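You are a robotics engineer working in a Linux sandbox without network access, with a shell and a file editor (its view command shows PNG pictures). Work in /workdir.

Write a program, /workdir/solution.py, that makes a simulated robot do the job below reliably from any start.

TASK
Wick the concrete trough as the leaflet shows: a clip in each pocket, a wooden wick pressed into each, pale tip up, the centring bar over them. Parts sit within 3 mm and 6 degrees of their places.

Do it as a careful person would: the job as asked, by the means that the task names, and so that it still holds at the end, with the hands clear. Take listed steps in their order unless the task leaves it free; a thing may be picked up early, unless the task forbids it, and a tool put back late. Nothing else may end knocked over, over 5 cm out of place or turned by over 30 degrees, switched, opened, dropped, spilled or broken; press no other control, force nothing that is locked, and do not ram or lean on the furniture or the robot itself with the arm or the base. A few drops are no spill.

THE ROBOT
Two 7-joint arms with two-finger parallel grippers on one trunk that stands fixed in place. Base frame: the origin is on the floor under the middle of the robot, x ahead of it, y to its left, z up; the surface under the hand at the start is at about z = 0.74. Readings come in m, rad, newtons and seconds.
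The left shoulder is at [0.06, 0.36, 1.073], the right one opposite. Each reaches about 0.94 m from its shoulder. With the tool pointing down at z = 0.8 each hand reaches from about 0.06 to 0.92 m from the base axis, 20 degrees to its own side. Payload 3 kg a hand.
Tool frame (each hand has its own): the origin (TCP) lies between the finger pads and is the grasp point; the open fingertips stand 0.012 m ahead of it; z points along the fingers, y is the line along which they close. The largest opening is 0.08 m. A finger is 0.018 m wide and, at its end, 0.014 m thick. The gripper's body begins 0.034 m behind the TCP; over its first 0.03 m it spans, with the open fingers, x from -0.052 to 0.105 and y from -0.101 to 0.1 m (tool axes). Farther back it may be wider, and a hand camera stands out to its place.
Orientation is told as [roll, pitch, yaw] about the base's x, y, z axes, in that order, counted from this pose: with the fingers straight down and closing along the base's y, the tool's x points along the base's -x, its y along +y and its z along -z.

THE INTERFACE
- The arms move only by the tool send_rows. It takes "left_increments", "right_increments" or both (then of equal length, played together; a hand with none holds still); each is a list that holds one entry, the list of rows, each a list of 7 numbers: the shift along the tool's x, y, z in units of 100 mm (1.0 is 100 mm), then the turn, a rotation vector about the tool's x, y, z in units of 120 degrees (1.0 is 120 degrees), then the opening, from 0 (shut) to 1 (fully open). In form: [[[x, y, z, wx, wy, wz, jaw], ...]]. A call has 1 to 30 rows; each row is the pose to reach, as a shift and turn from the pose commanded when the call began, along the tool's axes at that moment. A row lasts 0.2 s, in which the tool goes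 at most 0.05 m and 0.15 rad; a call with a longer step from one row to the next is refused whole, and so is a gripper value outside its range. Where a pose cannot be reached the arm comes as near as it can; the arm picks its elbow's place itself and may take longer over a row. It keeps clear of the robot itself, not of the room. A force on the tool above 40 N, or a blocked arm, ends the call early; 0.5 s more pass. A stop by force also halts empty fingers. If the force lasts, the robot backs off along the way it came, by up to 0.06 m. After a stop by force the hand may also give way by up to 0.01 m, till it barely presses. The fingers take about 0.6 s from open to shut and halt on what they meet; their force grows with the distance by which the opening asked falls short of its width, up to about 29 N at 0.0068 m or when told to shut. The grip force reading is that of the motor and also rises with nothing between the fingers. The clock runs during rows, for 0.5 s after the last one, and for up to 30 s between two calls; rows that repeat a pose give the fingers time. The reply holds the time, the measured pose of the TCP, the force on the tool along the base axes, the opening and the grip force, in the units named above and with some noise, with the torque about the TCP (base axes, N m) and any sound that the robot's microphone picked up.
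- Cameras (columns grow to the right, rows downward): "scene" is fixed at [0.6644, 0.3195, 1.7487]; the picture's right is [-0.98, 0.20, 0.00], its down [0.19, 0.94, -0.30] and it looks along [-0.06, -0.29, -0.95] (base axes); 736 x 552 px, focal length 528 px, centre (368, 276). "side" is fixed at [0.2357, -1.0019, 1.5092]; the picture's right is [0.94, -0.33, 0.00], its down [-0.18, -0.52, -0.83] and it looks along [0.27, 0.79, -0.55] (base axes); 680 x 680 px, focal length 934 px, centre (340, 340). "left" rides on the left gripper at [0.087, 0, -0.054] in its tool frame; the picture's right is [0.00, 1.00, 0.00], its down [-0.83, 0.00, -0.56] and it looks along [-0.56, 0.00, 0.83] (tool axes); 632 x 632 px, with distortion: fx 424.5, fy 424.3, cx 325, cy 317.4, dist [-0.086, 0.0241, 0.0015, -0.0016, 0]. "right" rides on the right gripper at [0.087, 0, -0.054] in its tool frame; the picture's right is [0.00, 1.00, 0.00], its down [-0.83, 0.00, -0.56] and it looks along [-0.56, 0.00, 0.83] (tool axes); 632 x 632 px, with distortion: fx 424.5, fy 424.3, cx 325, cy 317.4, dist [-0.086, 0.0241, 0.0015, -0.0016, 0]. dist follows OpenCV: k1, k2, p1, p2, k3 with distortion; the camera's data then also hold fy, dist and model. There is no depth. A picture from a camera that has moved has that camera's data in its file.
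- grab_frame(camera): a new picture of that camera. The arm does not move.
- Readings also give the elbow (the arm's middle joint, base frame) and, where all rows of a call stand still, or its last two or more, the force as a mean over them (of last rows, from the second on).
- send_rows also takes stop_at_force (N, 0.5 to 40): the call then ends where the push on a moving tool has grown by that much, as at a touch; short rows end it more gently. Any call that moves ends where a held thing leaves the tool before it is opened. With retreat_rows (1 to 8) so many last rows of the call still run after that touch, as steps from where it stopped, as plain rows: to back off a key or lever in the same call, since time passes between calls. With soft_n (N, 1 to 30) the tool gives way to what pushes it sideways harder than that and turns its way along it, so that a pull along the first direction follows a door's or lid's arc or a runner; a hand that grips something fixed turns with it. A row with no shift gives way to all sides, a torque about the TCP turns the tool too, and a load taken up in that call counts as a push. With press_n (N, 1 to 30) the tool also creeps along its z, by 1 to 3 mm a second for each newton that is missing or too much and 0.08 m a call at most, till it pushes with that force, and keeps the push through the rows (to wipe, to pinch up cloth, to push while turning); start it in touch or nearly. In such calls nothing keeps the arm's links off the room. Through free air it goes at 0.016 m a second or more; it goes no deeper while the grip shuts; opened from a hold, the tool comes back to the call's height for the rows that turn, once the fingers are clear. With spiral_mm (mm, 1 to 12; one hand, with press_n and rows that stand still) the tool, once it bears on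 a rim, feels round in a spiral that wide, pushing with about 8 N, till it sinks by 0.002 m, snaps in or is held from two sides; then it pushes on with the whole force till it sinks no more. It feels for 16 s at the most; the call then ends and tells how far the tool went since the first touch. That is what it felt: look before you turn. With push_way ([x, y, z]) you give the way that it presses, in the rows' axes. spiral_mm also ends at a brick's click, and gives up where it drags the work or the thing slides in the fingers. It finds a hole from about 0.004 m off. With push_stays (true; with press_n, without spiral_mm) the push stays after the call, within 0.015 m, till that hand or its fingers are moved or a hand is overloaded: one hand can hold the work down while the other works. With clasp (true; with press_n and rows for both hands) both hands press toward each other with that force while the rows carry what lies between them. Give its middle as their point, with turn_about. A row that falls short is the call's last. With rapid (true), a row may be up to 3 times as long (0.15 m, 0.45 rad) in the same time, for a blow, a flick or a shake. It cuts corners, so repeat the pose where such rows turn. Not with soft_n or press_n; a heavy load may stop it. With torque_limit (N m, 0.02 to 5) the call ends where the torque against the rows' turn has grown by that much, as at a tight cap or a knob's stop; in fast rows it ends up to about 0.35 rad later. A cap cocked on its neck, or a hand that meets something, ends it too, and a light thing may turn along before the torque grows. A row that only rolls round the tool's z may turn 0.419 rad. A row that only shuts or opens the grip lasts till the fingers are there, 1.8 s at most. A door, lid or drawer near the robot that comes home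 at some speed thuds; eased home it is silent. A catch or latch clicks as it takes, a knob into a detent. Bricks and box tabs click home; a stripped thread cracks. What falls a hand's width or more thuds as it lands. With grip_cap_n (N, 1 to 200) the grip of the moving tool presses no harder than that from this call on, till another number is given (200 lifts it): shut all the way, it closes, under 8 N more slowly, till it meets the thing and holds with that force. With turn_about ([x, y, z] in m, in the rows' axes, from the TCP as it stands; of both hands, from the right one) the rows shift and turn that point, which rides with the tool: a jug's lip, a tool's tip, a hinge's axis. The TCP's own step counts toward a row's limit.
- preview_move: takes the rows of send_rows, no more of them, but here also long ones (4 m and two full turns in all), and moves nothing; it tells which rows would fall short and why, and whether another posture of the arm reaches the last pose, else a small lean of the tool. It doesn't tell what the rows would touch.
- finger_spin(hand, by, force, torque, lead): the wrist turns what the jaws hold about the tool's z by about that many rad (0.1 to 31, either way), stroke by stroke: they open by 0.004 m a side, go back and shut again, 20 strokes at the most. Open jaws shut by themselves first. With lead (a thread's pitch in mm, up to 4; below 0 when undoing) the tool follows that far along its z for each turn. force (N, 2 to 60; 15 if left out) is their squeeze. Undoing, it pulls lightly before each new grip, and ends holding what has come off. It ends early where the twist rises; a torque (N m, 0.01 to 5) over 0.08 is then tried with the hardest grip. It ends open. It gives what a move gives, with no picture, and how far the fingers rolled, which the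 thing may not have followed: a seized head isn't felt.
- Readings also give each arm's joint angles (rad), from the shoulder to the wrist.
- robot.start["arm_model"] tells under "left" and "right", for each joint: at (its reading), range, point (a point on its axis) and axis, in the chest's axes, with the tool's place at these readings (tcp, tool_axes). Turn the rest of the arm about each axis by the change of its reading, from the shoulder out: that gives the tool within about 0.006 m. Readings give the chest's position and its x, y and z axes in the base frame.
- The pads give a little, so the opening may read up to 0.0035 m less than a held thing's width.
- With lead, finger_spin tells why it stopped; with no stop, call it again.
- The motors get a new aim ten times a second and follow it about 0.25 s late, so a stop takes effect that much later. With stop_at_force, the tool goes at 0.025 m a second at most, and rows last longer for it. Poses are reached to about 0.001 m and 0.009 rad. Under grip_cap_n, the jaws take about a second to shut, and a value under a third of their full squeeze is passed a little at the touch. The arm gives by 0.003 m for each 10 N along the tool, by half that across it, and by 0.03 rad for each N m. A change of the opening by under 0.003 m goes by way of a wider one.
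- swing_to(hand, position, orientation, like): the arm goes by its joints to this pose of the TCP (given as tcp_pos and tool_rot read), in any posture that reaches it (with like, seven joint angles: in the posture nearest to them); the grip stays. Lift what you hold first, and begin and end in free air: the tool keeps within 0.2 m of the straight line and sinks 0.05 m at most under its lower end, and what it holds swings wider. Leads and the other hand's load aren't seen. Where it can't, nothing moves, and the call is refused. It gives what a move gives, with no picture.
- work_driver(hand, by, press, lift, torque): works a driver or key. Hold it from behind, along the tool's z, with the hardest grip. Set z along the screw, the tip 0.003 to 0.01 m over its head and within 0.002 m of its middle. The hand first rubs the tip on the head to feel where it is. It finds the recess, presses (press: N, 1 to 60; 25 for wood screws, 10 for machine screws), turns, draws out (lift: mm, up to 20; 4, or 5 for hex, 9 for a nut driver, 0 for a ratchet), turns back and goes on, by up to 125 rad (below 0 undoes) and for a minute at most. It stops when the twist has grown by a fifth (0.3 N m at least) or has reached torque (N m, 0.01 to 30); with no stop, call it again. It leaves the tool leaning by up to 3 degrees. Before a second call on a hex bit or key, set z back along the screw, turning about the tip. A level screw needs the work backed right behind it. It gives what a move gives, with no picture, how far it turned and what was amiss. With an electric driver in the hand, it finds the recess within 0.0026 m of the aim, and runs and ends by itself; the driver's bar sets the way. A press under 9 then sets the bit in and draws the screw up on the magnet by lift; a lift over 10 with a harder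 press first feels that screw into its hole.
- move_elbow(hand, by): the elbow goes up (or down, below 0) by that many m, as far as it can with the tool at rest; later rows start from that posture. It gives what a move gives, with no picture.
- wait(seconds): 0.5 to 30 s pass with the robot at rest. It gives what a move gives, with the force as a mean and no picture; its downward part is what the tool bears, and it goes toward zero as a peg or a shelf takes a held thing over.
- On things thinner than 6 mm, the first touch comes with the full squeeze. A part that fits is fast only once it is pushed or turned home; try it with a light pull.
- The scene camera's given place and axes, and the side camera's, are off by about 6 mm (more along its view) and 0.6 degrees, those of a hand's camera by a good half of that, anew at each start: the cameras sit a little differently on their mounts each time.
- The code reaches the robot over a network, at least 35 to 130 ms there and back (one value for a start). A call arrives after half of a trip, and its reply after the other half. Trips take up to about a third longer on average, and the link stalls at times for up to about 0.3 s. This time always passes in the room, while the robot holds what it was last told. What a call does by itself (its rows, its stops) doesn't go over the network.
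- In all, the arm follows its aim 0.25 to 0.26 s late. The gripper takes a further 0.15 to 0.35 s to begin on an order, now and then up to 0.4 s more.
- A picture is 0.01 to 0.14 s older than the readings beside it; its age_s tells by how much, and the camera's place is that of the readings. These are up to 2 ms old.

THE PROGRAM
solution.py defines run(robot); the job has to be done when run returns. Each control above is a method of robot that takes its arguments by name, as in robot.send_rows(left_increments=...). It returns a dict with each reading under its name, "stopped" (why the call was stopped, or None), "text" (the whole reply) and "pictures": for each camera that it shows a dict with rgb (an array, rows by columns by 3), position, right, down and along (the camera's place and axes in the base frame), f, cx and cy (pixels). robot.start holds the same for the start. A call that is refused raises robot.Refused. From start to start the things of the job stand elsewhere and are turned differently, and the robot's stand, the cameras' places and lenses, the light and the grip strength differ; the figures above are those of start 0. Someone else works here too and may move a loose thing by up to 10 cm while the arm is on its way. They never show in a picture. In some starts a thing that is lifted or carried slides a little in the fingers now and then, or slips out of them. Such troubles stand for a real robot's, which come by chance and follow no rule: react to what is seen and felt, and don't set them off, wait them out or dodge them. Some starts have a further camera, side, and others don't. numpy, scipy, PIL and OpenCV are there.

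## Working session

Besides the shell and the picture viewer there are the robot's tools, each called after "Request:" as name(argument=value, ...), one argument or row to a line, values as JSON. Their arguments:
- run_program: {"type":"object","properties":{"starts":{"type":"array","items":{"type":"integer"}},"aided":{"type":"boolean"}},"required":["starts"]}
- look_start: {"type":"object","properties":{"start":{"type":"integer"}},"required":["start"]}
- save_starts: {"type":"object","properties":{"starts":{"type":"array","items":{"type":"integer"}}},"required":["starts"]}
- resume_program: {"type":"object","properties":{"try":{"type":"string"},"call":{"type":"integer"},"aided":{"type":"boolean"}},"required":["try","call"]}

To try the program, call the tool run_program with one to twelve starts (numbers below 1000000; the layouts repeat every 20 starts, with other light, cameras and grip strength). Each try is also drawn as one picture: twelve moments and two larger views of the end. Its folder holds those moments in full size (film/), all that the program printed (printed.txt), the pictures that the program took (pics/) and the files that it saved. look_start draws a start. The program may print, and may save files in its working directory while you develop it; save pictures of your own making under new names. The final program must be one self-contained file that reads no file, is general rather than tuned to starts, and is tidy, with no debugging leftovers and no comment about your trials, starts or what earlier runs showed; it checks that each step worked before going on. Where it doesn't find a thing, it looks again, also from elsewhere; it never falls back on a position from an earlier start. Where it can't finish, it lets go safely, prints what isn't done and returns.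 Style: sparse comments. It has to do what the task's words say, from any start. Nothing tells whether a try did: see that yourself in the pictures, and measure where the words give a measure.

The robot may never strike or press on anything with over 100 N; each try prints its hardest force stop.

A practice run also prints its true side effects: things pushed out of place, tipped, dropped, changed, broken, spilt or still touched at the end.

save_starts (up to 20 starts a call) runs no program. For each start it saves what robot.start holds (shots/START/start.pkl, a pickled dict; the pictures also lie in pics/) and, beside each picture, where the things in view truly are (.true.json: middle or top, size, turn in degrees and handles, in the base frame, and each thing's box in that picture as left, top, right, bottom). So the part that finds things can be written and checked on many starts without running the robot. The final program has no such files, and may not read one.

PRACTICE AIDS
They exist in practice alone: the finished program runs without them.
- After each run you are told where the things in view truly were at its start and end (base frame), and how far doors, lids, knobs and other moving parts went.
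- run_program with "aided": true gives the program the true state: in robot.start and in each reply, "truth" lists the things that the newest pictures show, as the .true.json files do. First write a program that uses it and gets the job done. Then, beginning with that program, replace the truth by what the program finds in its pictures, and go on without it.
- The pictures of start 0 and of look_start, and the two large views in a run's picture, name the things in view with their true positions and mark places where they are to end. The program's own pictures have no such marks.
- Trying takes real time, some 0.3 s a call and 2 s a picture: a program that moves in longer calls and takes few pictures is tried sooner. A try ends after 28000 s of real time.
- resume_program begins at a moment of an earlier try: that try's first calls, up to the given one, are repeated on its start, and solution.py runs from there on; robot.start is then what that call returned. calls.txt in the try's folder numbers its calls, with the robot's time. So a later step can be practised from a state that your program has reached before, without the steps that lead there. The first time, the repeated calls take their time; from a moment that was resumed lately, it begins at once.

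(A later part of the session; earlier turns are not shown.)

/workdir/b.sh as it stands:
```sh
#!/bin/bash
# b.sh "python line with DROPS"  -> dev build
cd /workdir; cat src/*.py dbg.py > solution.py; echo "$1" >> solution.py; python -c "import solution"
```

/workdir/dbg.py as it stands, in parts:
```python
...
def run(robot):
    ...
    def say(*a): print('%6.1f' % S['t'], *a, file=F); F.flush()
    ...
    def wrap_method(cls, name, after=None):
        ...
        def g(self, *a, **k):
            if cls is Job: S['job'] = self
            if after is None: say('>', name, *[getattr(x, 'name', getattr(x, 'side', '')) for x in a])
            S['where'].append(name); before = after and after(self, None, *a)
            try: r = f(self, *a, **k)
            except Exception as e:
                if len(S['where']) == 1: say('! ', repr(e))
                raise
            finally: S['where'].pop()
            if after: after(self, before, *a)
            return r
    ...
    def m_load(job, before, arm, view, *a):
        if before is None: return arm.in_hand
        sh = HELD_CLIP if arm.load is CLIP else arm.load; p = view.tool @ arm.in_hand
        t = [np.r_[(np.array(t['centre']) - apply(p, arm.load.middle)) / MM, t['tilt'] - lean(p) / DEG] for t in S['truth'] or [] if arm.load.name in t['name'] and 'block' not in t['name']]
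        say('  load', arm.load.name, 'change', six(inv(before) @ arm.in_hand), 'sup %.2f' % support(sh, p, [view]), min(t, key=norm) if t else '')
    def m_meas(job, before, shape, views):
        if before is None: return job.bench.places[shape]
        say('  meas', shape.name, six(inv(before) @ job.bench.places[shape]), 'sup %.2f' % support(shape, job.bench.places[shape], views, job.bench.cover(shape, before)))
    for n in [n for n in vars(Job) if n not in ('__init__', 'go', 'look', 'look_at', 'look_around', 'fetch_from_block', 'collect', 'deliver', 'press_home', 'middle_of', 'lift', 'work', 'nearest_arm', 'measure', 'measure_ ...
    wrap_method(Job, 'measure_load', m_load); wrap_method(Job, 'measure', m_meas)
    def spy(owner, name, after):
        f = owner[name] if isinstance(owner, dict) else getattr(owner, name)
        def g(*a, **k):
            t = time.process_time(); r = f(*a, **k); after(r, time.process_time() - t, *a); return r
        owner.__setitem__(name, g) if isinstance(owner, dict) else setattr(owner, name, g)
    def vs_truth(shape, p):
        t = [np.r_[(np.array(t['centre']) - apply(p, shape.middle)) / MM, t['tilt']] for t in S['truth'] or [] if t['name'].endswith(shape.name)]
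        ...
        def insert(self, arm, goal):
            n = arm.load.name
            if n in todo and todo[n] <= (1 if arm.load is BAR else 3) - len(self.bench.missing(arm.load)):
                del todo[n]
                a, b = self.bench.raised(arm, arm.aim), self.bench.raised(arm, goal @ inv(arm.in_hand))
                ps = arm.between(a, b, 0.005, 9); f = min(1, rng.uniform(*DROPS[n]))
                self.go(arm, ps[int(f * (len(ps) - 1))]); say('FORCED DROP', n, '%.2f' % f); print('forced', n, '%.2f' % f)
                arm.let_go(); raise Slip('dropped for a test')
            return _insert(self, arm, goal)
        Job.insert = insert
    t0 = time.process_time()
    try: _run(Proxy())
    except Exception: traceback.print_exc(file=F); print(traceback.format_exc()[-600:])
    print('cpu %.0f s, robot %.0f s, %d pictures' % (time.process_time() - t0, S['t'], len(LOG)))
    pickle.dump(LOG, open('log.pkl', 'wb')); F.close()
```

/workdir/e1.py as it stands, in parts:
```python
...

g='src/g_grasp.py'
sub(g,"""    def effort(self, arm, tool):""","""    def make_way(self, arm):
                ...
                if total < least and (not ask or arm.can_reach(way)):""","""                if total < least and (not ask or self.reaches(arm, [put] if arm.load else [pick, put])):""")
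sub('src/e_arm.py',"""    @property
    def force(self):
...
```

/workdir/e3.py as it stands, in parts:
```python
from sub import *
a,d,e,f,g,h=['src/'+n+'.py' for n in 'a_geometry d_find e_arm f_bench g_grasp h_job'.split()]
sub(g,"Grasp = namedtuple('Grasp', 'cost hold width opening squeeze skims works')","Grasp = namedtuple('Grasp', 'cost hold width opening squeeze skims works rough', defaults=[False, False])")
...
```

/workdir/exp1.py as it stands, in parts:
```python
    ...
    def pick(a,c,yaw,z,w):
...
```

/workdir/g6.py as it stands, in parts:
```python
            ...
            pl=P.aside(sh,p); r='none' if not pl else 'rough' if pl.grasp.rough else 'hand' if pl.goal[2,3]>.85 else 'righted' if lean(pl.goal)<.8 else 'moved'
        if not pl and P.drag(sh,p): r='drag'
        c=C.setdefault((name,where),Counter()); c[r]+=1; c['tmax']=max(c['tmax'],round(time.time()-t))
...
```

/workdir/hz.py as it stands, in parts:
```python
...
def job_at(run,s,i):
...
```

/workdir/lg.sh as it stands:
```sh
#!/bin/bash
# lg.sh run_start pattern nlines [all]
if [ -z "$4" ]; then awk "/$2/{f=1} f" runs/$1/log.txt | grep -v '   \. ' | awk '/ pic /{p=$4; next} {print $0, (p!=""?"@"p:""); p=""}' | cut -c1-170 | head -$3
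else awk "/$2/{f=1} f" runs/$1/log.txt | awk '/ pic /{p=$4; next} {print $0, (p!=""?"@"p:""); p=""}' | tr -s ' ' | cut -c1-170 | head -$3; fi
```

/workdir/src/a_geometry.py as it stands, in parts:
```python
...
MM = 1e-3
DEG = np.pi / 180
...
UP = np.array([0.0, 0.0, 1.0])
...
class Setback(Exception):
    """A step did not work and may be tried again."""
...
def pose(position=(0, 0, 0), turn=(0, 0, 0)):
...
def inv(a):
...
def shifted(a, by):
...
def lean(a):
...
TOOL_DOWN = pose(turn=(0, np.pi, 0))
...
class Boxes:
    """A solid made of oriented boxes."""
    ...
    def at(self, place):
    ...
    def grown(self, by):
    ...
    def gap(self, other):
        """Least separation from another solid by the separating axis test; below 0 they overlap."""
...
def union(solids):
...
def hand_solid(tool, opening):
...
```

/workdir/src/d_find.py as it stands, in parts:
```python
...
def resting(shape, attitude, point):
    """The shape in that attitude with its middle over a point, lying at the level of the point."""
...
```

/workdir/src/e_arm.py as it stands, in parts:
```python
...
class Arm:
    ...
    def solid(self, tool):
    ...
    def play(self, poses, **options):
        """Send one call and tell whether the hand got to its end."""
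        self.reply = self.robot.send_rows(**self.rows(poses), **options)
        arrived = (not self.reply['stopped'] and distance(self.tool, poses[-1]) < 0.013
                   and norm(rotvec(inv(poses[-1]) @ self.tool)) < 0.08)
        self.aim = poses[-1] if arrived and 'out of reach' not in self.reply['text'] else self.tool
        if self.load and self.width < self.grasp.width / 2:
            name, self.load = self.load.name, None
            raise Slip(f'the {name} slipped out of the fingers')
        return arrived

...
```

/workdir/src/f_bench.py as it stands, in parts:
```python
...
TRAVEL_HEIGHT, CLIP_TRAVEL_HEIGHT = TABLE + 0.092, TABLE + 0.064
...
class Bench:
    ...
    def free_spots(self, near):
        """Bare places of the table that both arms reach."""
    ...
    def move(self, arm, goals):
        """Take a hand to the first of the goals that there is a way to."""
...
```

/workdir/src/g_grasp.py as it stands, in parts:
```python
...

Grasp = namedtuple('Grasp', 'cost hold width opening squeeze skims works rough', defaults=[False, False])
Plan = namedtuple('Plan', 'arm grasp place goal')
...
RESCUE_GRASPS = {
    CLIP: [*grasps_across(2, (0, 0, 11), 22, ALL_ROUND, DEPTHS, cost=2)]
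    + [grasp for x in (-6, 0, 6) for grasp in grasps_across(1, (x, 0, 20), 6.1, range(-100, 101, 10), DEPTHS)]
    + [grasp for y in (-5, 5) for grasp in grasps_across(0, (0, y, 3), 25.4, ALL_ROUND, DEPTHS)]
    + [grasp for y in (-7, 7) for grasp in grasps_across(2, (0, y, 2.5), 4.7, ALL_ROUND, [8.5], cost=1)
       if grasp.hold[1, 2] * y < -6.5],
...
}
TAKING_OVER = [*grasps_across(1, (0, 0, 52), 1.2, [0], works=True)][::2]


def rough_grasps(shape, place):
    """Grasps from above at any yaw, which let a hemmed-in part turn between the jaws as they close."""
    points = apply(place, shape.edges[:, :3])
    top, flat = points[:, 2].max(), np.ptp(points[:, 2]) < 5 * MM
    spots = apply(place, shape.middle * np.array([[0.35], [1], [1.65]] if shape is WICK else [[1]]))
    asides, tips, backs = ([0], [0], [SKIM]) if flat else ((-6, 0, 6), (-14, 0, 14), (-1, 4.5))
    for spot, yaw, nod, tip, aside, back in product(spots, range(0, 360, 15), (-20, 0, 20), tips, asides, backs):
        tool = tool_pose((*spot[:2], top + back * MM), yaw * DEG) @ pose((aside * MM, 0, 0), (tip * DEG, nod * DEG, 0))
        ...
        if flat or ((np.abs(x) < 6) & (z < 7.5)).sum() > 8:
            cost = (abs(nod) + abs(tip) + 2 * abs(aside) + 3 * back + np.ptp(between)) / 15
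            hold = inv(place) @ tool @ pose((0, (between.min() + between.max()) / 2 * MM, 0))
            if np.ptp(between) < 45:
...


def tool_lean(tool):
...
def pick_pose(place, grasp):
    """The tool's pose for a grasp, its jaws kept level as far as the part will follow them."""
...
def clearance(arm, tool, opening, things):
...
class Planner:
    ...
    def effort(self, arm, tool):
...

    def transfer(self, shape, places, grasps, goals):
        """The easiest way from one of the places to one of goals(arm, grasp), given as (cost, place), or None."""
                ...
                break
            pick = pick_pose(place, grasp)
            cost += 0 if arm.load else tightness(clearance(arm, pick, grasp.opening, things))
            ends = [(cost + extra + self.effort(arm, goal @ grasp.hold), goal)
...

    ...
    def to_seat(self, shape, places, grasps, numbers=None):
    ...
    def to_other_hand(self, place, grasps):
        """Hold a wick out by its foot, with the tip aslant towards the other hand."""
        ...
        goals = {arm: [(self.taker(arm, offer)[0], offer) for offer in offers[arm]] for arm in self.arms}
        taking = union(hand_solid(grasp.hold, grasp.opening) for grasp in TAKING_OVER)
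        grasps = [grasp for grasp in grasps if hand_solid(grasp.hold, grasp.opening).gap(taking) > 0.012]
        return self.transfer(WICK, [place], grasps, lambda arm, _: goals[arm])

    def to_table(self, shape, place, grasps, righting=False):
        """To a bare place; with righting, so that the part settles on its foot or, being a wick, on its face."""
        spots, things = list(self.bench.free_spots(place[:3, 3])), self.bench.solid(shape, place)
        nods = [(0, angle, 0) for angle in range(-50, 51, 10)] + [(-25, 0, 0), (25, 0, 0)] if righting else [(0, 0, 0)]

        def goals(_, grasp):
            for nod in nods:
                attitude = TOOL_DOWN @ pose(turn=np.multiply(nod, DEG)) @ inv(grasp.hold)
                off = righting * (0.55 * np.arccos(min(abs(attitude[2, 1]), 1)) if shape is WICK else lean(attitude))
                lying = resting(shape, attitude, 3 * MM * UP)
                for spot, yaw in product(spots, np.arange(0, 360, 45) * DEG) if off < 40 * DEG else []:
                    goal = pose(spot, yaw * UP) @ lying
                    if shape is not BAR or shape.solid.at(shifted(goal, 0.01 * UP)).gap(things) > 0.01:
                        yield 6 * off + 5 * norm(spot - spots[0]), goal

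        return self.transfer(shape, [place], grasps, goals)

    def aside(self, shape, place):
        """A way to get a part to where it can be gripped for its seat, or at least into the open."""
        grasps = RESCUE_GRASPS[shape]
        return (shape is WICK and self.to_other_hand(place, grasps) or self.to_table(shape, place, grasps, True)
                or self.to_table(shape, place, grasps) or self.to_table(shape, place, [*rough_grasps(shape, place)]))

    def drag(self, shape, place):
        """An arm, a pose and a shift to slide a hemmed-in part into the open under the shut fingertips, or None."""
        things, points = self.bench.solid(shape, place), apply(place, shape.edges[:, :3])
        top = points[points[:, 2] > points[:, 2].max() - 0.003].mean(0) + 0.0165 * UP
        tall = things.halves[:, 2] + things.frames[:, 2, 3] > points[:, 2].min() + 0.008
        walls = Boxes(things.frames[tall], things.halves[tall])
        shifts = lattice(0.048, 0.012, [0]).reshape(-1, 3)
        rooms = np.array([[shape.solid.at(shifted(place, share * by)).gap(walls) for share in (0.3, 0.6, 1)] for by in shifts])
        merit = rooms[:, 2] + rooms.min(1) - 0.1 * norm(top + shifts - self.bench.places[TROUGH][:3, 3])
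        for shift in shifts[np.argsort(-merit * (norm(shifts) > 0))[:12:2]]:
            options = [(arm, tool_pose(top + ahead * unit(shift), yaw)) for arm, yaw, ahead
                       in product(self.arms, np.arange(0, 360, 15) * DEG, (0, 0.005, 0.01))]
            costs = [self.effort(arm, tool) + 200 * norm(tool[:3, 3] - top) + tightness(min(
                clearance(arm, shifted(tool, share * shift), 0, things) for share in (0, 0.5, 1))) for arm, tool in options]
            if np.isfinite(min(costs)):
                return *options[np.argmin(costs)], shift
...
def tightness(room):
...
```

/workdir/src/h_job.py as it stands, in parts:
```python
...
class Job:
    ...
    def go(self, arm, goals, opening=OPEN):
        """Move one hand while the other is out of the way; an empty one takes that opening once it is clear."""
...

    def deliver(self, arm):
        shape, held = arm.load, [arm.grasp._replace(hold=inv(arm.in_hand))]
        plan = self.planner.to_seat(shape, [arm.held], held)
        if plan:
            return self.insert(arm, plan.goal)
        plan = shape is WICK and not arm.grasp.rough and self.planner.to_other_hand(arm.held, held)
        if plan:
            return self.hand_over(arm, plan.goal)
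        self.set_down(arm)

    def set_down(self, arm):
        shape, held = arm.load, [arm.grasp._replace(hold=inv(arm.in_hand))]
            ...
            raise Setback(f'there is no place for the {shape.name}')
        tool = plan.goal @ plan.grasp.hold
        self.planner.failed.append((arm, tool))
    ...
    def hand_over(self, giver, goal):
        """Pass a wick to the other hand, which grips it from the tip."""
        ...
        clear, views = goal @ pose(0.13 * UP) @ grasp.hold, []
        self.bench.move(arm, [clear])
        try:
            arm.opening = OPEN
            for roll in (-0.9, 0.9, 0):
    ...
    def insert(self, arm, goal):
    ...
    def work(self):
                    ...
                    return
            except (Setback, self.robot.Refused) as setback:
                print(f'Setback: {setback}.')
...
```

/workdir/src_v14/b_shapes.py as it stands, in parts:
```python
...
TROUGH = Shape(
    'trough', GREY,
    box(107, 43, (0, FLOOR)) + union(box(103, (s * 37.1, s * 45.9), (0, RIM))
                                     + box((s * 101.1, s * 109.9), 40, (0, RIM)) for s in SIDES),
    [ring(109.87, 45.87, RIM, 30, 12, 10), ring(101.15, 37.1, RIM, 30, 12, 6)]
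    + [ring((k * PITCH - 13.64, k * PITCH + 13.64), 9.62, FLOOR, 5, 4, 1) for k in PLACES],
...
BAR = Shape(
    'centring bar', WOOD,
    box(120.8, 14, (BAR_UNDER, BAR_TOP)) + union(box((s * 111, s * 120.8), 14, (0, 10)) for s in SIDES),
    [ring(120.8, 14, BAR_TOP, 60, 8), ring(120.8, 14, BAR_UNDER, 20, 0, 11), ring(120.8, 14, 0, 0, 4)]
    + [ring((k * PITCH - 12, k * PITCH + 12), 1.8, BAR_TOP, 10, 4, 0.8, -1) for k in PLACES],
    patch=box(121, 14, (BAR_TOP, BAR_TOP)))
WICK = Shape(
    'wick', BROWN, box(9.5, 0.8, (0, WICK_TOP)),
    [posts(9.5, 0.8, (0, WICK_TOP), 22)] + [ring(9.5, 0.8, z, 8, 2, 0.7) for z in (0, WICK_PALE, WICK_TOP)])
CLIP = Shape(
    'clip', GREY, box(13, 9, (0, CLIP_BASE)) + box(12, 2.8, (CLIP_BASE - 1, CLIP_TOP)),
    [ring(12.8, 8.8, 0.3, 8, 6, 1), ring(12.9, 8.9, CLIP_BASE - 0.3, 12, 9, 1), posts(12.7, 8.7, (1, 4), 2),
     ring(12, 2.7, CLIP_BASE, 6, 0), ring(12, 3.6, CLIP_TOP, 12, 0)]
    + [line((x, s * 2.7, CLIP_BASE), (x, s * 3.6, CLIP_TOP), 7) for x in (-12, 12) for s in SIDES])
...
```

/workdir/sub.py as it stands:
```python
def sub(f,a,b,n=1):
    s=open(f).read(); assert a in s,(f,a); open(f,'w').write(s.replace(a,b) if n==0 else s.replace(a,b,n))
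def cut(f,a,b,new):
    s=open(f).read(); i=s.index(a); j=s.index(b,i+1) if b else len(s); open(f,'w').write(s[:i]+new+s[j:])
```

```bash
cd /workdir && cat > e4.py <<'EOF'
from sub import *
a,d,e,f,g,h=['src/'+n+'.py' for n in 'a_geometry d_find e_arm f_bench g_grasp h_job'.split()]
sub(g,"""works=True)][::2]
""","""works=True)][::2]
TAKING_HAND = union(hand_solid(grasp.hold, grasp.opening) for grasp in TAKING_OVER)
# From these a clip or the bar can be set on its foot, and a wick passed to the other hand.
RIGHTING_GRASPS = {
    CLIP: [grasp for grasp in RESCUE_GRASPS[CLIP] if grasp.hold[2, 2] < -0.3],
    WICK: [grasp for grasp in RESCUE_GRASPS[WICK] if grasp.hold[2, 3] < 0.02
           and hand_solid(grasp.hold, grasp.opening).gap(TAKING_HAND) > 0.012],
    BAR: [grasp for grasp in RESCUE_GRASPS[BAR] if grasp.hold[2, 2] < -0.3],
}
""")
cut(g,"        taking = union(hand_solid","    def drag",'''        return self.transfer(WICK, [place], grasps, lambda arm, _: goals[arm])

    def to_foot(self, shape, place, grasps):
        """To a bare place, so nearly upright that the part settles on its foot."""
        spots = list(self.bench.free_spots(place[:3, 3]))

        def goals(_, grasp):
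            for nod in [(0, angle, 0) for angle in range(-50, 51, 10)] + [(-25, 0, 0), (25, 0, 0)]:
                attitude = TOOL_DOWN @ pose(turn=np.multiply(nod, DEG)) @ inv(grasp.hold)
                if lean(attitude) < 40 * DEG:
                    yield from ((6 * lean(attitude), goal) for goal in self.layings(shape, place, attitude, spots))

        return self.transfer(shape, [place], grasps, goals)

    def to_open(self, shape, place, grasps):
        """As it lies to a bare place, turned so that it is easy to right from there."""
        things = self.bench.solid(shape, place)

        def next_cost(goal):
            for cost, arm, grasp in self.picks(self.arms, goal, RIGHTING_GRASPS[shape]):
                if clearance(arm, pick_pose(goal, grasp), grasp.opening, things) > 4.5 * MM:
                    return min(cost, 9)
            return 12

        goals = [(next_cost(goal), goal) for goal in self.layings(shape, place, place, self.bench.free_spots(place[:3, 3]))]
        return self.transfer(shape, [place], grasps, lambda *_: goals)

    def layings(self, shape, place, attitude, spots):
        lying = resting(shape, attitude, 3 * MM * UP)
        goals = [pose(spot, yaw * DEG * UP) @ lying for spot, yaw in product(spots, range(0, 360, 45))]
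        things = self.bench.solid(shape, place) if shape is BAR else Boxes()
        return [goal for goal in goals if shape.solid.at(shifted(goal, 0.01 * UP)).gap(things) > 0.01]

    def aside(self, shape, place, held=None):
        """A way to get a part to where it can be gripped for its seat, or at least into the open."""
        righting = ([held] if held.rights else []) if held else [g._replace(rights=True) for g in RIGHTING_GRASPS[shape]]
        plan = self.to_other_hand(place, righting) if shape is WICK else self.to_foot(shape, place, righting)
        return plan or self.to_open(shape, place, [held] if held else RESCUE_GRASPS[shape] + [*rough_grasps(shape, place)])

''')
sub(g,"works rough', defaults=[False, False])","works rough rights', defaults=[False] * 3)")
sub(g,"cost = (abs(nod)","cost = 3 + (abs(nod)")
cut(g,"    def transfer","            pick = pick_pose(place, grasp)\n            cost +=",'''    def picks(self, arms, place, grasps):
        """Each way to grip a part that is within reach, the easiest first."""
        tools = [(grasp, pick_pose(place, grasp)) for grasp in grasps if tool_lean(place @ grasp.hold) < 70 * DEG]
        ways = [(grasp.cost + self.effort(arm, tool), arm, grasp) for arm, (grasp, tool) in product(arms, tools)]
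        return sorted((way for way in ways if np.isfinite(way[0])), key=lambda way: way[0])

    def transfer(self, shape, places, grasps, goals):
        """The easiest way from one of the places to one of goals(arm, grasp), given as (cost, place), or None."""
        picks = ([(0, arm, grasp, places[0]) for arm, grasp in product(self.arms, grasps) if arm.load]
                 or [(*way, place) for place in places for way in self.picks(self.arms, place, grasps)])
        solids = {id(place): self.bench.solid(shape, place) for place in places}
        best, least, limit = None, np.inf, np.inf
        for cost, arm, grasp, place in sorted(picks, key=lambda pick: pick[0]):
            if cost >= min(least, limit):
                break
            things = solids[id(place)]
''')
cut(h,"    def deliver","        tool = plan.goal @ plan.grasp.hold",'''    def deliver(self, arm):
        shape, held = arm.load, arm.grasp._replace(hold=inv(arm.in_hand))
        plan = self.planner.to_seat(shape, [arm.held], [held])
        if plan:
            return self.insert(arm, plan.goal)
        plan = self.planner.aside(shape, arm.held, held)
        if not plan:
            raise Setback(f'there is no place for the {shape.name}')
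        if plan.goal[2, 3] > TRAVEL_HEIGHT and shape is WICK:
            return self.hand_over(arm, plan.goal)
''')
sub(h,"                        self.set_down(arm)\n","                        arm.grasp = arm.grasp._replace(works=False, rights=False)\n                        self.deliver(arm)\n")
sub(h,"        self.bench.move(arm, [clear])\n","        self.bench.move(arm, [clear])\n        giver.grasp = giver.grasp._replace(rights=False)\n")
sub('g6.py',"        if not pl and P.drag","""        if r in ('moved','rough'):
            q=P.aside(sh,shifted(pl.goal,-.004*UP)); r+='+' if q and q.grasp.rights else '-'
        if not pl and P.drag""")
EOF
python e4.py && ./b.sh "DROPS = {'clip': (0.6, 1.1), 'wick': (0.2, 0.6)}"; (python g6.py 'clip side' 4 > /tmp/o1 2>&1 &  python g6.py 'wick' 2 > /tmp/o2 2>&1; wait); cat /tmp/o1 /tmp/o2
```

```text
('clip side', 'table') {'moved+': 8, 'tmax': 8, 'moved-': 4, 'rough+': 1, 'righted': 3}
('clip side', 'trough') {'moved+': 3, 'tmax': 9, 'rough-': 4, 'rough+': 6, 'moved-': 3}
('wick flat', 'table') {'drag': 3, 'tmax': 9, 'moved+': 1, 'rough+': 2, 'hand': 2}
('wick flat', 'trough') {'drag': 2, 'tmax': 14, 'none': 6}
('wick edge', 'table') {'rough+': 4, 'tmax': 7, 'hand': 4}
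('wick edge', 'trough') {'rough+': 6, 'tmax': 18, 'none': 1, 'drag': 1}
```

```bash
cd /workdir && cat > g7.py <<'EOF'
from hz import *
for run,s in (('015',6),('015',8),('014',14),('014',9)):
    j=job_at(run,s,17); b=j.bench; P=j.planner
    att=pose(turn=(109*DEG,0,0)); sp=list(b.free_spots(b.places[TROUGH][:3,3])); print(s,np.array(sp)[:,:2].ravel())
    for p in P.layings(CLIP,att,att,sp)[:8 if s!=6 else 24]:
        p=shifted(p,-.004*UP); th=b.solid(CLIP,p)
        ok=[(c,a,g,clearance(a,pick_pose(p,g),g.opening,th)) for c,a,g in P.picks(j.arms,p,RIGHTING_GRASPS[CLIP])]; n=len(ok); ok=[o for o in ok if o[3]>.0012]
        q=P.to_foot(CLIP,p,RIGHTING_GRASPS[CLIP])
        print('%d/%d %s %s;'%(len(ok),n,sorted({round(tool_lean(p@o[2].hold)/DEG) for o in ok}),q and round(lean(q.goal)/DEG)),end=' ')
    print()
EOF
python g7.py
```

```text
6 [ 0.4   0.    0.44  0.16  0.6  -0.16]
8/48 [39, 49] 30; 16/96 [39, 49] 30; 16/96 [39, 49] 30; 16/96 [39, 49] 30; 4/48 [39] None; 16/96 [39, 49] 30; 16/96 [39, 49] 30; 16/96 [39, 49] 30; 0/48 [] None; 16/72 [39, 49] 30; 8/96 [39] None; 8/60 [39, 49] 30; 4/36 [39] None; 8/72 [39, 49] 30; 16/96 [39, 49] 30; 16/96 [39, 49] 30; 0/24 [] None; 0/48 [] None; 0/48 [] None; 0/72 [] None; 2/48 [39] None; 0/96 [] None; 16/96 [39, 49] 30; 4/72 [39] None; 
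8 [0.48 0.08 0.52 0.2  0.4  0.16]
8/48 [39, 49] 40; 8/96 [39] None; 16/96 [39, 49] 30; 8/72 [39] None; 8/48 [39, 49] 30; 16/96 [39, 49] 30; 16/96 [39, 49] 30; 16/96 [39, 49] 30; 
14 [ 0.36  0.24  0.52 -0.08  0.48  0.24]
8/48 [39, 49] 30; 4/48 [39] None; 8/96 [39] None; 8/48 [39, 49] 30; 0/24 [] None; 8/32 [39, 49] 30; 8/64 [39, 49] 30; 0/96 [] None; 
9 [ 0.44  0.2   0.36  0.12  0.48 -0.24]
4/48 [39] None; 8/72 [39] None; 0/72 [] None; 8/48 [39, 49] 30; 0/24 [] None; 8/72 [39, 49] 30; 16/96 [39, 49] 30; 0/96 [] None; 
```

```bash
cd /workdir && cat > e5.py <<'EOF'
from sub import *
g='src/g_grasp.py'
sub(g,"RESCUE_GRASPS[CLIP] if grasp.hold[2, 2] < -0.3","RESCUE_GRASPS[CLIP] if grasp.hold[2, 2] < -0.45")
cut(g,"            for cost, arm, grasp in self.picks(self.arms, goal","        goals = [(next_cost","""            least = 12
            for cost, arm, grasp in self.picks(self.arms, goal, RIGHTING_GRASPS[shape]):
                if cost < least:
                    least = min(least, cost + tightness(clearance(arm, pick_pose(goal, grasp), grasp.opening, things)))
            return least

""")
sub(g,"""from there.\"\"\"
        things = self.bench.solid(shape, place)
""","""from there.\"\"\"
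        things = self.bench.solid(shape, place).grown(np.array([12, 12, 4]) * MM)
""")
EOF
python e5.py && ./b.sh "DROPS = {'clip': (0.6, 1.1), 'wick': (0.2, 0.6)}"; python g6.py 'clip side' 3
```

```text
('clip side', 'table') {'moved+': 10, 'tmax': 4, 'rough+': 1, 'righted': 1}
('clip side', 'trough') {'moved+': 8, 'tmax': 7, 'rough+': 2, 'drag': 2}
```

Request:
run_program(
  starts=[0,3,6,8],
  aided=true,
)

```text
start 0: the program ran to its end; ended at 139 s after 109 calls; force stops 0; side effects: ww clip1 is still touched; picture: runs/017_start0/film.png
truly, at the start (base frame, m): concrete trough middle [0.652, 0.044, 0.763], turned 83.0 degrees; wick clip middle [0.687, 0.4, 0.751], turned 28.0 degrees; wick clip middle [0.67, 0.263, 0.751], turned 58.0 degrees; wick clip middle [0.755, 0.143, 0.751], turned 106.0 degrees; centring bar middle [0.487, -0.25, 0.748], turned -131.0 degrees; wooden wick middle [0.698, -0.217, 0.781], turned -87.0 degrees; wooden wick middle [0.7, -0.267, 0.781], turned -87.0 degrees; wooden wick middle [0.703, -0.317, 0.781], turned -87.0 degrees; wick block middle [0.702, -0.267, 0.753], turned -87.0 degrees; leaflet middle [0.953, -0.069, 0.873], turned -95.0 degrees
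truly, at the end (base frame, m): concrete trough middle [0.652, 0.044, 0.763], turned 83.0 degrees; wick clip middle [0.687, 0.4, 0.751], turned 28.0 degrees; wick clip middle [0.67, 0.263, 0.775], turned 58.0 degrees; wick clip middle [0.644, -0.017, 0.758], turned 83.0 degrees; centring bar middle [0.487, -0.25, 0.748], turned -131.0 degrees; wooden wick middle [0.698, -0.217, 0.781], turned -87.0 degrees; wooden wick middle [0.7, -0.267, 0.781], turned -87.0 degrees; wooden wick middle [0.703, -0.317, 0.781], turned -87.0 degrees; candle middle [0.988, 0.37, 0.78], turned -96.0 degrees; wooden lid middle [0.988, 0.37, 0.819], turned -96.0 degrees; candle middle [1.013, 0.465, 0.78], turned -82.0 degrees; leaflet middle [0.953, -0.069, 0.873], turned -95.0 degrees
es)
  File "solution.py", line 123, in __init__
    self.frames = np.reshape(frames, (-1, 4, 4))
                  ~~~~~~~~~~^^^^^^^^^^^^^^^^^^^^
    return _wrapfunc(a, 'reshape', shape, order=order)
    return bound(*args, **kwds)
ValueError: cannot reshape array of size 8 into shape (4,4)

cpu 19 s, robot 138 s, 31 pictures

start 3: the program ran to its end; ended at 293 s after 192 calls; force stops 0; side effects: ww clip0 is still touched; picture: runs/017_start3/film.png
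truly, at the start (base frame, m): concrete trough middle [0.525, 0.029, 0.763], turned -173.0 degrees; wick clip middle [0.692, 0.199, 0.751], turned -60.0 degrees; wick clip middle [0.572, 0.13, 0.751], turned -30.0 degrees; wick clip middle [0.687, 0.09, 0.751], turned 93.0 degrees; centring bar middle [0.49, -0.219, 0.748], turned 105.0 degrees; wooden wick middle [0.677, -0.193, 0.781], turned -92.0 degrees; wooden wick middle [0.676, -0.243, 0.781], turned -92.0 degrees; wooden wick middle [0.674, -0.293, 0.781], turned -92.0 degrees; leaflet middle [0.859, -0.057, 0.873], turned -89.0 degrees; wick block middle [0.677, -0.243, 0.753], turned -92.0 degrees
truly, at the end (base frame, m): concrete trough middle [0.524, 0.029, 0.763], turned -173.0 degrees; wick clip middle [0.692, 0.199, 0.777], turned -59.0 degrees; wick clip middle [0.586, 0.036, 0.758], turned 7.0 degrees; wick clip middle [0.524, 0.029, 0.758], turned 7.0 degrees; centring bar middle [0.49, -0.219, 0.748], turned 105.0 degrees; wooden wick middle [0.677, -0.193, 0.781], turned -92.0 degrees; wooden wick middle [0.676, -0.243, 0.781], turned -92.0 degrees; wooden wick middle [0.674, -0.293, 0.781], turned -92.0 degrees; candle middle [0.888, 0.42, 0.78], turned -96.0 degrees; wooden lid middle [0.888, 0.42, 0.819], turned -96.0 degrees; leaflet middle [0.859, -0.057, 0.873], turned -89.0 degrees; candle middle [0.913, 0.515, 0.78], turned -82.0 degrees; wick block middle [0.677, -0.243, 0.753], turned -92.0 degrees
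es)
  File "solution.py", line 123, in __init__
    self.frames = np.reshape(frames, (-1, 4, 4))
                  ~~~~~~~~~~^^^^^^^^^^^^^^^^^^^^
    return _wrapfunc(a, 'reshape', shape, order=order)
    return bound(*args, **kwds)
ValueError: cannot reshape array of size 8 into shape (4,4)

cpu 47 s, robot 293 s, 48 pictures

start 6: the program ran to its end; ended at 274 s after 200 calls; force stops 0; side effects: ww clip2 is still touched; picture: runs/017_start6/film.png
truly, at the start (base frame, m): concrete trough middle [0.605, 0.016, 0.763], turned -47.0 degrees; wick clip middle [0.636, 0.221, 0.751], turned 18.0 degrees; wick clip middle [0.594, 0.318, 0.751], turned 108.0 degrees; wick clip middle [0.424, 0.352, 0.751], turned 118.0 degrees; centring bar middle [0.53, -0.223, 0.748], turned 129.0 degrees; wooden wick middle [0.715, -0.156, 0.781], turned -83.0 degrees; wooden wick middle [0.721, -0.205, 0.781], turned -83.0 degrees; wooden wick middle [0.727, -0.255, 0.781], turned -83.0 degrees; wick block middle [0.722, -0.205, 0.753], turned -83.0 degrees
truly, at the end (base frame, m): concrete trough middle [0.605, 0.016, 0.763], turned -47.0 degrees; wick clip middle [0.604, 0.016, 0.758], turned -47.0 degrees; wick clip middle [0.562, 0.061, 0.758], turned 133.0 degrees; wick clip middle [0.423, 0.352, 0.776], turned 118.0 degrees; centring bar middle [0.53, -0.223, 0.748], turned 129.0 degrees; wooden wick middle [0.715, -0.156, 0.781], turned -83.0 degrees; wooden wick middle [0.721, -0.205, 0.781], turned -83.0 degrees; wooden wick middle [0.727, -0.255, 0.781], turned -83.0 degrees
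Setback: the clip is not where it was.
Setback: the clip slipped out of the fingers.
es)
  File "solution.py", line 123, in __init__
    self.frames = np.reshape(frames, (-1, 4, 4))
                  ~~~~~~~~~~^^^^^^^^^^^^^^^^^^^^
    return _wrapfunc(a, 'reshape', shape, order=order)
    return bound(*args, **kwds)
ValueError: cannot reshape array of size 8 into shape (4,4)

cpu 32 s, robot 274 s, 55 pictures

start 8: the program ran to its end; ended at 142 s after 110 calls; force stops 0; side effects: ww clip0 is still touched; picture: runs/017_start8/film.png
truly, at the start (base frame, m): concrete trough middle [0.644, 0.091, 0.763], turned 83.0 degrees; wick clip middle [0.66, 0.32, 0.751], turned -153.0 degrees; wick clip middle [0.578, 0.375, 0.751], turned -133.0 degrees; wick clip middle [0.53, -0.042, 0.751], turned -47.0 degrees; centring bar middle [0.509, -0.217, 0.748], turned 60.0 degrees; wooden wick middle [0.709, -0.223, 0.781], turned -97.0 degrees; wooden wick middle [0.703, -0.273, 0.781], turned -97.0 degrees; wooden wick middle [0.698, -0.322, 0.781], turned -97.0 degrees; wick block middle [0.704, -0.273, 0.753], turned -97.0 degrees
truly, at the end (base frame, m): concrete trough middle [0.643, 0.091, 0.763], turned 82.0 degrees; wick clip middle [0.659, 0.321, 0.775], turned -153.0 degrees; wick clip middle [0.578, 0.375, 0.751], turned -133.0 degrees; wick clip middle [0.635, 0.029, 0.758], turned -98.0 degrees; centring bar middle [0.509, -0.217, 0.748], turned 60.0 degrees; wooden wick middle [0.709, -0.223, 0.781], turned -97.0 degrees; wooden wick middle [0.703, -0.273, 0.781], turned -97.0 degrees; wooden wick middle [0.698, -0.322, 0.781], turned -97.0 degrees; leaflet middle [0.873, 0.082, 0.873], turned -85.0 degrees; candle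 middle [0.963, 0.515, 0.78], turned -82.0 degrees
es)
  File "solution.py", line 123, in __init__
    self.frames = np.reshape(frames, (-1, 4, 4))
                  ~~~~~~~~~~^^^^^^^^^^^^^^^^^^^^
    return _wrapfunc(a, 'reshape', shape, order=order)
    return bound(*args, **kwds)
ValueError: cannot reshape array of size 8 into shape (4,4)

cpu 19 s, robot 142 s, 31 pictures
```

```bash
cd /workdir && python - <<'EOF'
from sub import *
sub('dbg.py',"self.go(arm, ps[int(f * (len(ps) - 1))]);","self.go(arm, [ps[int(f * (len(ps) - 1))]]);")
sub('dbg.py',"traceback.format_exc()[-600:]","traceback.format_exc()[-150:]")
EOF
./b.sh "DROPS = {'clip': (0.6, 1.1), 'wick': (0.2, 0.6)}"; grep -n "self.go(\|\.move(" src/*.py | cut -c1-150; ./lg.sh 017_start6 'fetch clip' 70 | grep -E '!|found'
```

```text
src/g_grasp.py:92:                self.bench.move(other, [other.rest])
src/h_job.py:38:        self.bench.move(arm, goals)
src/h_job.py:41:        self.go(arm, [arm.rest])
src/h_job.py:52:        self.go(arm, self.bench.vantages(arm, point, span, yaws))
src/h_job.py:117:                self.go(arm, [tool])
src/h_job.py:143:            self.go(arm, self.bench.vantages(arm, middle, span, [heading(middle - arm.shoulder) + arm.sign * yaw], nod))
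src/h_job.py:160:            self.go(arm, bench.vantages(arm, point, span))
src/h_job.py:261:        self.go(arm, [self.bench.raised(arm, tool)], 0)
src/h_job.py:273:        self.go(arm, [self.bench.raised(arm, shifted(tool, 0.05 * up))], grasp.opening)
src/h_job.py:308:        self.go(arm, [self.bench.raised(arm, tool)])
src/h_job.py:320:        self.go(giver, [goal @ inv(giver.in_hand)])
src/h_job.py:322:        self.bench.move(arm, [clear])
src/h_job.py:364:        self.go(arm, [bench.raised(arm, home())])
src/h_job.py:481:                    self.go(arm, [arm.rest])
  72.7   found clip [635.46 222.36 751.81] tilt 2 like 0.71 sup 0.69 1s [ 0.54 -1.36 -0.81  0.  ] @18
  82.1 !  Setback('the clip is not where it was') @20
  94.2   found clip [593.89 318.35 752.02] tilt 2 like 0.70 sup 0.74 2s [ 0.11 -0.35 -1.02  0.  ] @23
 153.9   found clip [678.96 258.02 751.77] tilt 2 like 0.70 sup 0.71 1s [ 0.04 -1.02 -0.77  0.  ] @33
 179.8 !  Slip('the clip slipped out of the fingers') 
 203.8   found clip [601.77  10.81 764.3 ] tilt 0 like 0.72 sup 0.81 5s [ 0.23 -0.81 -0.3   0.  ] @42
 259.7   found clip [423.77 352.48 751.57] tilt 2 like 0.72 sup 0.74 1s [ 0.23 -0.48 -0.57  0.  ] @52
```

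Request:
run_program(
  starts=[0,8],
  aided=true,
)

```text
start 0: the program ran to its end; ended at 799 s after 516 calls; force stops 0; side effects: none; picture: runs/018_start0/film.png
truly, at the start (base frame, m): concrete trough middle [0.652, 0.044, 0.763], turned 83.0 degrees; wick clip middle [0.687, 0.4, 0.751], turned 28.0 degrees; wick clip middle [0.67, 0.263, 0.751], turned 58.0 degrees; wick clip middle [0.755, 0.143, 0.751], turned 106.0 degrees; centring bar middle [0.487, -0.25, 0.748], turned -131.0 degrees; wooden wick middle [0.698, -0.217, 0.781], turned -87.0 degrees; wooden wick middle [0.7, -0.267, 0.781], turned -87.0 degrees; wooden wick middle [0.703, -0.317, 0.781], turned -87.0 degrees; wick block middle [0.702, -0.267, 0.753], turned -87.0 degrees; leaflet middle [0.953, -0.069, 0.873], turned -95.0 degrees
truly, at the end (base frame, m): concrete trough middle [0.651, 0.043, 0.763], turned 83.0 degrees; wick clip middle [0.658, 0.105, 0.758], turned -97.0 degrees; wick clip middle [0.651, 0.044, 0.758], turned 83.0 degrees; wick clip middle [0.644, -0.018, 0.758], turned 84.0 degrees; centring bar middle [0.651, 0.043, 0.785], turned -97.0 degrees; wooden wick middle [0.651, 0.044, 0.786], turned -97.0 degrees; wooden wick middle [0.644, -0.018, 0.786], turned -97.0 degrees; wooden wick middle [0.658, 0.105, 0.786], turned -97.0 degrees
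forced clip 1.00
Setback: dropped for a test.
Setback: the clip is not where it was.
forced wick 0.57
Setback: dropped for a test.
Setback: the right arm was stopped.
Setback: the wick slipped out of the fingers.
The trough is wicked.
cpu 137 s, robot 799 s, 126 pictures

start 8: the program ran to its end; ended at 800 s after 520 calls; force stops 0; side effects: none; picture: runs/018_start8/film.png
truly, at the start (base frame, m): concrete trough middle [0.644, 0.091, 0.763], turned 83.0 degrees; wick clip middle [0.66, 0.32, 0.751], turned -153.0 degrees; wick clip middle [0.578, 0.375, 0.751], turned -133.0 degrees; wick clip middle [0.53, -0.042, 0.751], turned -47.0 degrees; centring bar middle [0.509, -0.217, 0.748], turned 60.0 degrees; wooden wick middle [0.709, -0.223, 0.781], turned -97.0 degrees; wooden wick middle [0.703, -0.273, 0.781], turned -97.0 degrees; wooden wick middle [0.698, -0.322, 0.781], turned -97.0 degrees; wick block middle [0.704, -0.273, 0.753], turned -97.0 degrees
truly, at the end (base frame, m): concrete trough middle [0.643, 0.091, 0.763], turned 82.0 degrees; wick clip middle [0.643, 0.092, 0.758], turned -98.0 degrees; wick clip middle [0.652, 0.153, 0.758], turned -97.0 degrees; wick clip middle [0.634, 0.03, 0.758], turned -98.0 degrees; centring bar middle [0.643, 0.092, 0.785], turned 82.0 degrees; wooden wick middle [0.643, 0.092, 0.786], turned -98.0 degrees; wooden wick middle [0.634, 0.03, 0.786], turned -98.0 degrees; wooden wick middle [0.652, 0.153, 0.786], turned -97.0 degrees
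forced clip 1.00
Setback: dropped for a test.
Setback: the clip slipped out of the fingers.
Setback: the clip is not where it was.
Setback: the clip slipped out of the fingers.
forced wick 0.42
Setback: dropped for a test.
The trough is wicked.
cpu 139 s, robot 800 s, 128 pictures
```

```bash
cd /workdir; cat > ev.sh <<'EOF'
#!/bin/bash
./lg.sh $1 "${2:-.}" 3000 | grep -E 'FORCED|found|plan|!|drag|offered|reseat|seek|unwind|survey|None' | grep -v 'plan .s None\|preview' | grep -v ' works' | tr -s ' ' | cut -c1-120 | head -${3:-40}
EOF
chmod +x ev.sh; ./ev.sh 018_start0 FORCED; ./ev.sh 018_start8 FORCED;  ./lg.sh 018_start0 'hand_over' 22 all; grep -c 'preview' runs/018*/log.txt
```

```text
 147.6 FORCED DROP clip 1.00 
 172.1 found clip [656.72 15.68 764.11] tilt 3 like 0.66 sup 0.75 8s [ 0.28 -0.68 -0.11 0. ] @36
 172.1 plan 1s left w6/19 [ 6. 0. 20.] lean 3>0 tilt 0 [480. 0. 742.7] 
 194.4 plan 0s left w6/19 [-6.29 -0. 20.53] lean 2>0 tilt 0 [480. 0. 742.7] 
 220.4 found clip [480.22 0.11 750.95] tilt 2 like 0.70 sup 0.76 8s [ 0.78 -1.11 0.05 0. ] @42
 241.3 ! Setback('the clip is not where it was') @44
 252.6 found clip [456.41 61.37 751.1 ] tilt 2 like 0.70 sup 0.81 7s [ 0.59 -1.37 -0.1 0. ] @47
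 270.6 found clip [456.14 61.63 750.49] tilt 1 like 0.68 sup 0.73 8s [ 0.86 -1.63 0.51 0. ] @50
 338.5 found clip [687.09 400.78 750.36] tilt 1 like 0.70 sup 0.75 2s [-0.09 -0.78 0.64 0. ] @60
 458.6 FORCED DROP wick 0.57 
 481.4 found wick [ 631.37 -120.87 740.73] tilt 90 like 0.82 sup 0.77 6s [ 0.63 -1.13 0.27 90. ] @84
 481.4 plan 2s right w18/31 [ 0. 15. 33.] lean 3>3 tilt 90 [ 402.11 -127.07 744.26] 
 512.2 plan 0s right w18/31 [ 0. -12.14 33.36] lean 1>1 tilt 90 [ 401.9 -127.06 743.84] 
 522.7 plan 0s right w18/31 [ 0. -12.14 33.36] lean 0>0 tilt 90 [402.23 32.92 743.82] 
 550.6 found wick None @92
 565.8 found wick [ 477.74 -142.89 740.4 ] tilt 90 like 0.77 sup 0.78 6s [ 1.26 -1.11 0.6 90. ] @95
 582.7 found wick [ 478.2 -142.85 740.94] tilt 89 like 0.77 sup 0.75 8s [ 0.8 -1.15 0.06 90. ] @98
 594.6 plan 0s left w18/31 [ 0. 15. 11.] lean 1>45 tilt 45 [480. -80. 875.] 
 613.0 plan 0s left w18/31 [ 0. -12.72 9.98] lean 1>45 tilt 45 [480. -80. 875.] 
 630.4 offered wick [ 479.85 -102.79 900.44] tilt 45 like 0.75 sup 0.79 2s [ 0.15 -0.21 -0.44 45. ] @103
 156.2 FORCED DROP clip 1.00 
 180.7 found clip [639.94 63.05 760.17] tilt 110 like 0.68 sup 0.80 8s [ 0.06 0.95 -0.17 109. ] @36
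 180.7 plan 3s left w5/17 [-0. 15.5 2.5] lean 20>20 tilt 110 [449.54 -75.97 753.99] 
 206.8 plan 0s left w5/17 [-0.57 15.41 2.5 ] lean 4>4 tilt 94 [484.13 -29.84 752.39] 
 240.8 found clip [483.8 57.08 752.78] tilt 3 like 0.67 sup 0.72 8s [ 0.2 0.92 -1.78 0. ] @44
 259.3 found clip [484.11 57.3 752.55] tilt 4 like 0.72 sup 0.74 9s [-0.11 0.7 -1.55 0. ] @47
 275.9 ! Setback('the clip is not where it was') @49
 286.8 found clip [519.02 112.18 751.59] tilt 4 like 0.67 sup 0.67 7s [-1.02 0.82 -0.59 0. ] @52
 304.6 found clip [518.6 111.96 752.4 ] tilt 3 like 0.70 sup 0.73 8s [-0.6 1.04 -1.4 0. ] @55
 330.6 ! Slip('the clip slipped out of the fingers') 
 353.6 found clip [520.83 114.67 752.5 ] tilt 2 like 0.71 sup 0.81 8s [ 0.17 0.33 -1.5 0. ] @63
 372.3 found clip [520.78 114.16 751.41] tilt 1 like 0.72 sup 0.79 8s [ 0.22 0.84 -0.41 0. ] @66
 432.9 found clip [578.3 374.43 752.2 ] tilt 1 like 0.65 sup 0.69 2s [-0.3 0.57 -1.2 0. ] @76
 555.8 FORCED DROP wick 0.42 
 578.9 found wick [ 717.26 -152.86 740.68] tilt 90 like 0.76 sup 0.71 7s [-0.26 -0.14 0.32 90. ] @100
 578.9 plan 0s right w18/31 [ 0. 15. 11.] lean 2>45 tilt 45 [480. -40. 875.] 
 604.1 plan 0s right w18/31 [ 0. -11.54 11.06] lean 0>45 tilt 45 [480. -40. 875.] 
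 626.0 offered wick [480.21 -14.66 896.47] tilt 46 like 0.73 sup 0.70 2s [-0.21 0.66 -0.47 46. ] @105
 613.0 > hand_over left 
 617.5 #400 . l 18 [480.3 -77.7 891.3] w18.4 e-0.2,0.8,0.3 
 620.9 #402 . r 14 [ 482.7 -210.9 1002. ] w80.3 e2.9,-1.3,-1.6 
 623.2 #403 . r 9 [ 481. -161.8 953.6] w80.3 e1.2,-1.7,-0.5 
 627.1 #405 . r 16 [ 481.5 -161.8 954.1] w80.3 e1.4,-2.3,-0.6 @101
 629.5 #407 . r 9 [ 481.7 -162.2 954. ] w80.3 e1.5,-2.7,0.0 @102
 630.4 #409 . l 1 [480.4 -78.5 891.3] w18.4 e-0.1,0.0,0.3 @103
 630.4 offered wick [ 479.85 -102.79 900.44] tilt 45 like 0.75 sup 0.79 2s [ 0.15 -0.21 -0.44 45. ] 
 636.9 #410 . r 3 [ 481.7 -162.2 954. ] w14.8 e1.7,-2.7,-0.1 
 638.7 #411 . r 6 [ 481.6 -144.5 938.5] w14.0 e2.0,-3.2,0.0 stop=5 
 642.0 #412 . r 14 [ 478.8 -116.7 913.7] w14.0 e-1.0,-0.1,-0.1 stop=5 
 642.0 > grip right wick 
 643.6 #413 . r 3 [ 478.8 -116.8 913.7] w1.4 e-0.7,-0.2,-0.1 grip=200 
 644.8 #414 . r 3 [ 478.8 -116.8 913.7] w1.4 e-0.7,-0.2,-0.1 grip=200 
 646.8 #415 . l 3 [480.4 -78.4 891.3] w26.5 e-0.1,0.1,0.3 
 648.6 #416 . l 6 [479.7 -62. 907.8] w26.5 e-0.8,-1.1,-0.8 stop=10 
 650.5 #417 . r 7 [ 477.8 -208.7 1005.3] w1.4 e-2.2,0.3,1.7 
 655.0 #419 . l 19 [ 401.7 618.6 1100.3] w26.5 e1.2,-0.9,0.4 
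 655.0 plan 0s right w1/14 [-0.98 -0. 52.05] lean 45>0 tilt 0 [642.51 -17.45 751.5 ] works 
 655.0 > insert right 
 658.8 #422 . r 15 [ 479.4 -209.3 1003.8] w1.4 e-0.6,-0.3,0.2 
 662.1 #423 . r 14 [641.3 -19.7 884.2] w1.4 e-1.1,-0.9,0.2 
runs/018_start0/log.txt:0
runs/018_start8/log.txt:0
```

```bash
cd /workdir && ./lg.sh 018_start0 ' 481.4 > take' 20 all | cut -c1-140; ./lg.sh 018_start8 ' 180.7 > take' 16 all | cut -c1-140; grep -h -o 'held thing[^|]*' runs/018_start0/calls.txt | head -2
```

```text
 481.4 > take wick 
 497.2 #333 . r 9 [ 631.5 -121.2 845.2] w30.9 e-0.1,-0.3,1.7 
 500.4 #335 . r 12 [ 631.5 -121.6 790.8] w30.9 e-0.1,-0.7,-0.0 stop=5 @85
 503.8 #337 . r 13 [ 632.2 -121.3 756.1] w30.9 e-0.2,0.1,0.7 stop=5 @86
 506.9 #338 . r 18 [ 632. -121.3 752.5] w30.9 e-0.4,0.1,5.1 stop=3 STOP the force on the tool ch 
 506.9 > grip right wick 
 509.1 #339 . r 3 [ 632. -121.5 752.5] w18.2 e0.0,-0.2,0.0 grip=12 
 510.2 #340 . r 3 [ 632. -121.5 752.5] w18.2 e0.0,-0.2,0.0 grip=12 
 512.2 #341 . r 7 [ 631.8 -121.6 776.9] w18.2 e-0.2,-0.3,-0.6 stop=10 
 512.2 plan 0s None 
 512.2 plan 0s None 
 512.2 plan 0s right w18/31 [ 0. -12.14 33.36] lean 1>1 tilt 90 [ 401.9 -127.06 743.84] 
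 520.1 #344 . r 13 [ 632.1 -121.9 845.8] w18.2 e0.1,-0.5,0.5 
 522.7 #345 . r 13 [ 480.7 -147. 847.1] w10.3 e80.7,13.7,1.8 STOP the held thing left the 
 522.7 plan 0s None 
 522.7 plan 0s None 
 522.7 plan 0s right w18/31 [ 0. -12.14 33.36] lean 0>0 tilt 90 [402.23 32.92 743.82] 
 529.1 #348 . r 7 [400.9 -2.4 845. ] w0.1 e1.0,-1.6,-0.3 
 529.1 > inspect 
 531.7 #350 . r 9 [648.2 47. 907.8] w80.3 e0.6,-1.5,-0.8 
 180.7 > take clip 
 196.5 #136 . l 6 [636.8 64.1 847.5] w16.9 e-2.1,-0.3,-0.5 
 199.5 #138 . l 11 [639.7 61.6 798. ] w16.9 e-0.9,-1.7,-1.1 stop=5 @37
 202.1 #140 . l 9 [643.3 62.5 777.1] w16.9 e1.4,0.1,0.0 stop=5 @38
 202.1 > grip left clip 
 203.7 #141 . l 3 [643.4 62.5 777.5] w5.1 e1.1,0.0,0.4 grip=200 
 204.8 #142 . l 3 [643.3 62.5 777.5] w5.0 e1.0,0.0,0.4 grip=200 
 206.8 #143 . l 7 [642.4 63. 803.3] w5.0 e0.1,0.5,1.2 stop=10 
 206.8 plan 0s None 
 206.8 plan 0s None 
 206.8 plan 0s left w5/17 [-0.57 15.41 2.5 ] lean 4>4 tilt 94 [484.13 -29.84 752.39] 
 214.8 #146 . l 13 [642.6 63.4 828.8] w5.0 e0.3,0.8,0.0 
 218.1 #147 . l 13 [481.7 -32.6 831.6] w0.0 e-0.7,-0.7,2.8 STOP the held thing left the 
 218.1 > inspect 
 219.2 #148 . l 3 [481.5 -32.5 843.7] w0.0 e-0.2,0.1,-1.0 
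 222.0 #150 . l 10 [645.1 85.8 910.1] w79.9 e-0.3,-1.1,0.6 
```

```bash
cd /workdir && python - <<'EOF'
from sub import *
sub('src/e_arm.py',"if self.load and self.width < self.grasp.width / 2:","if self.load and (self.width < self.grasp.width / 2 or 'held thing left' in (self.reply['stopped'] or '')):")
sub('src/h_job.py',"except (Setback, self.robot.Refused) as setback:","except (Setback, self.robot.Refused, ValueError) as setback:")
sub('dbg.py',"if len(S['where']) == 1: say('! ', repr(e))","if not hasattr(e, 'said'): e.said = 1; say('! ', repr(e) if isinstance(e, Setback) else traceback.format_exc())")
sub('dbg.py',"'collect', 'deliver', 'press_home', ","'collect', 'grip', 'press_home', ")
EOF
./b.sh "DROPS = {'centring bar': (0.3, 1.1)}"
```

```text
(no output)
```

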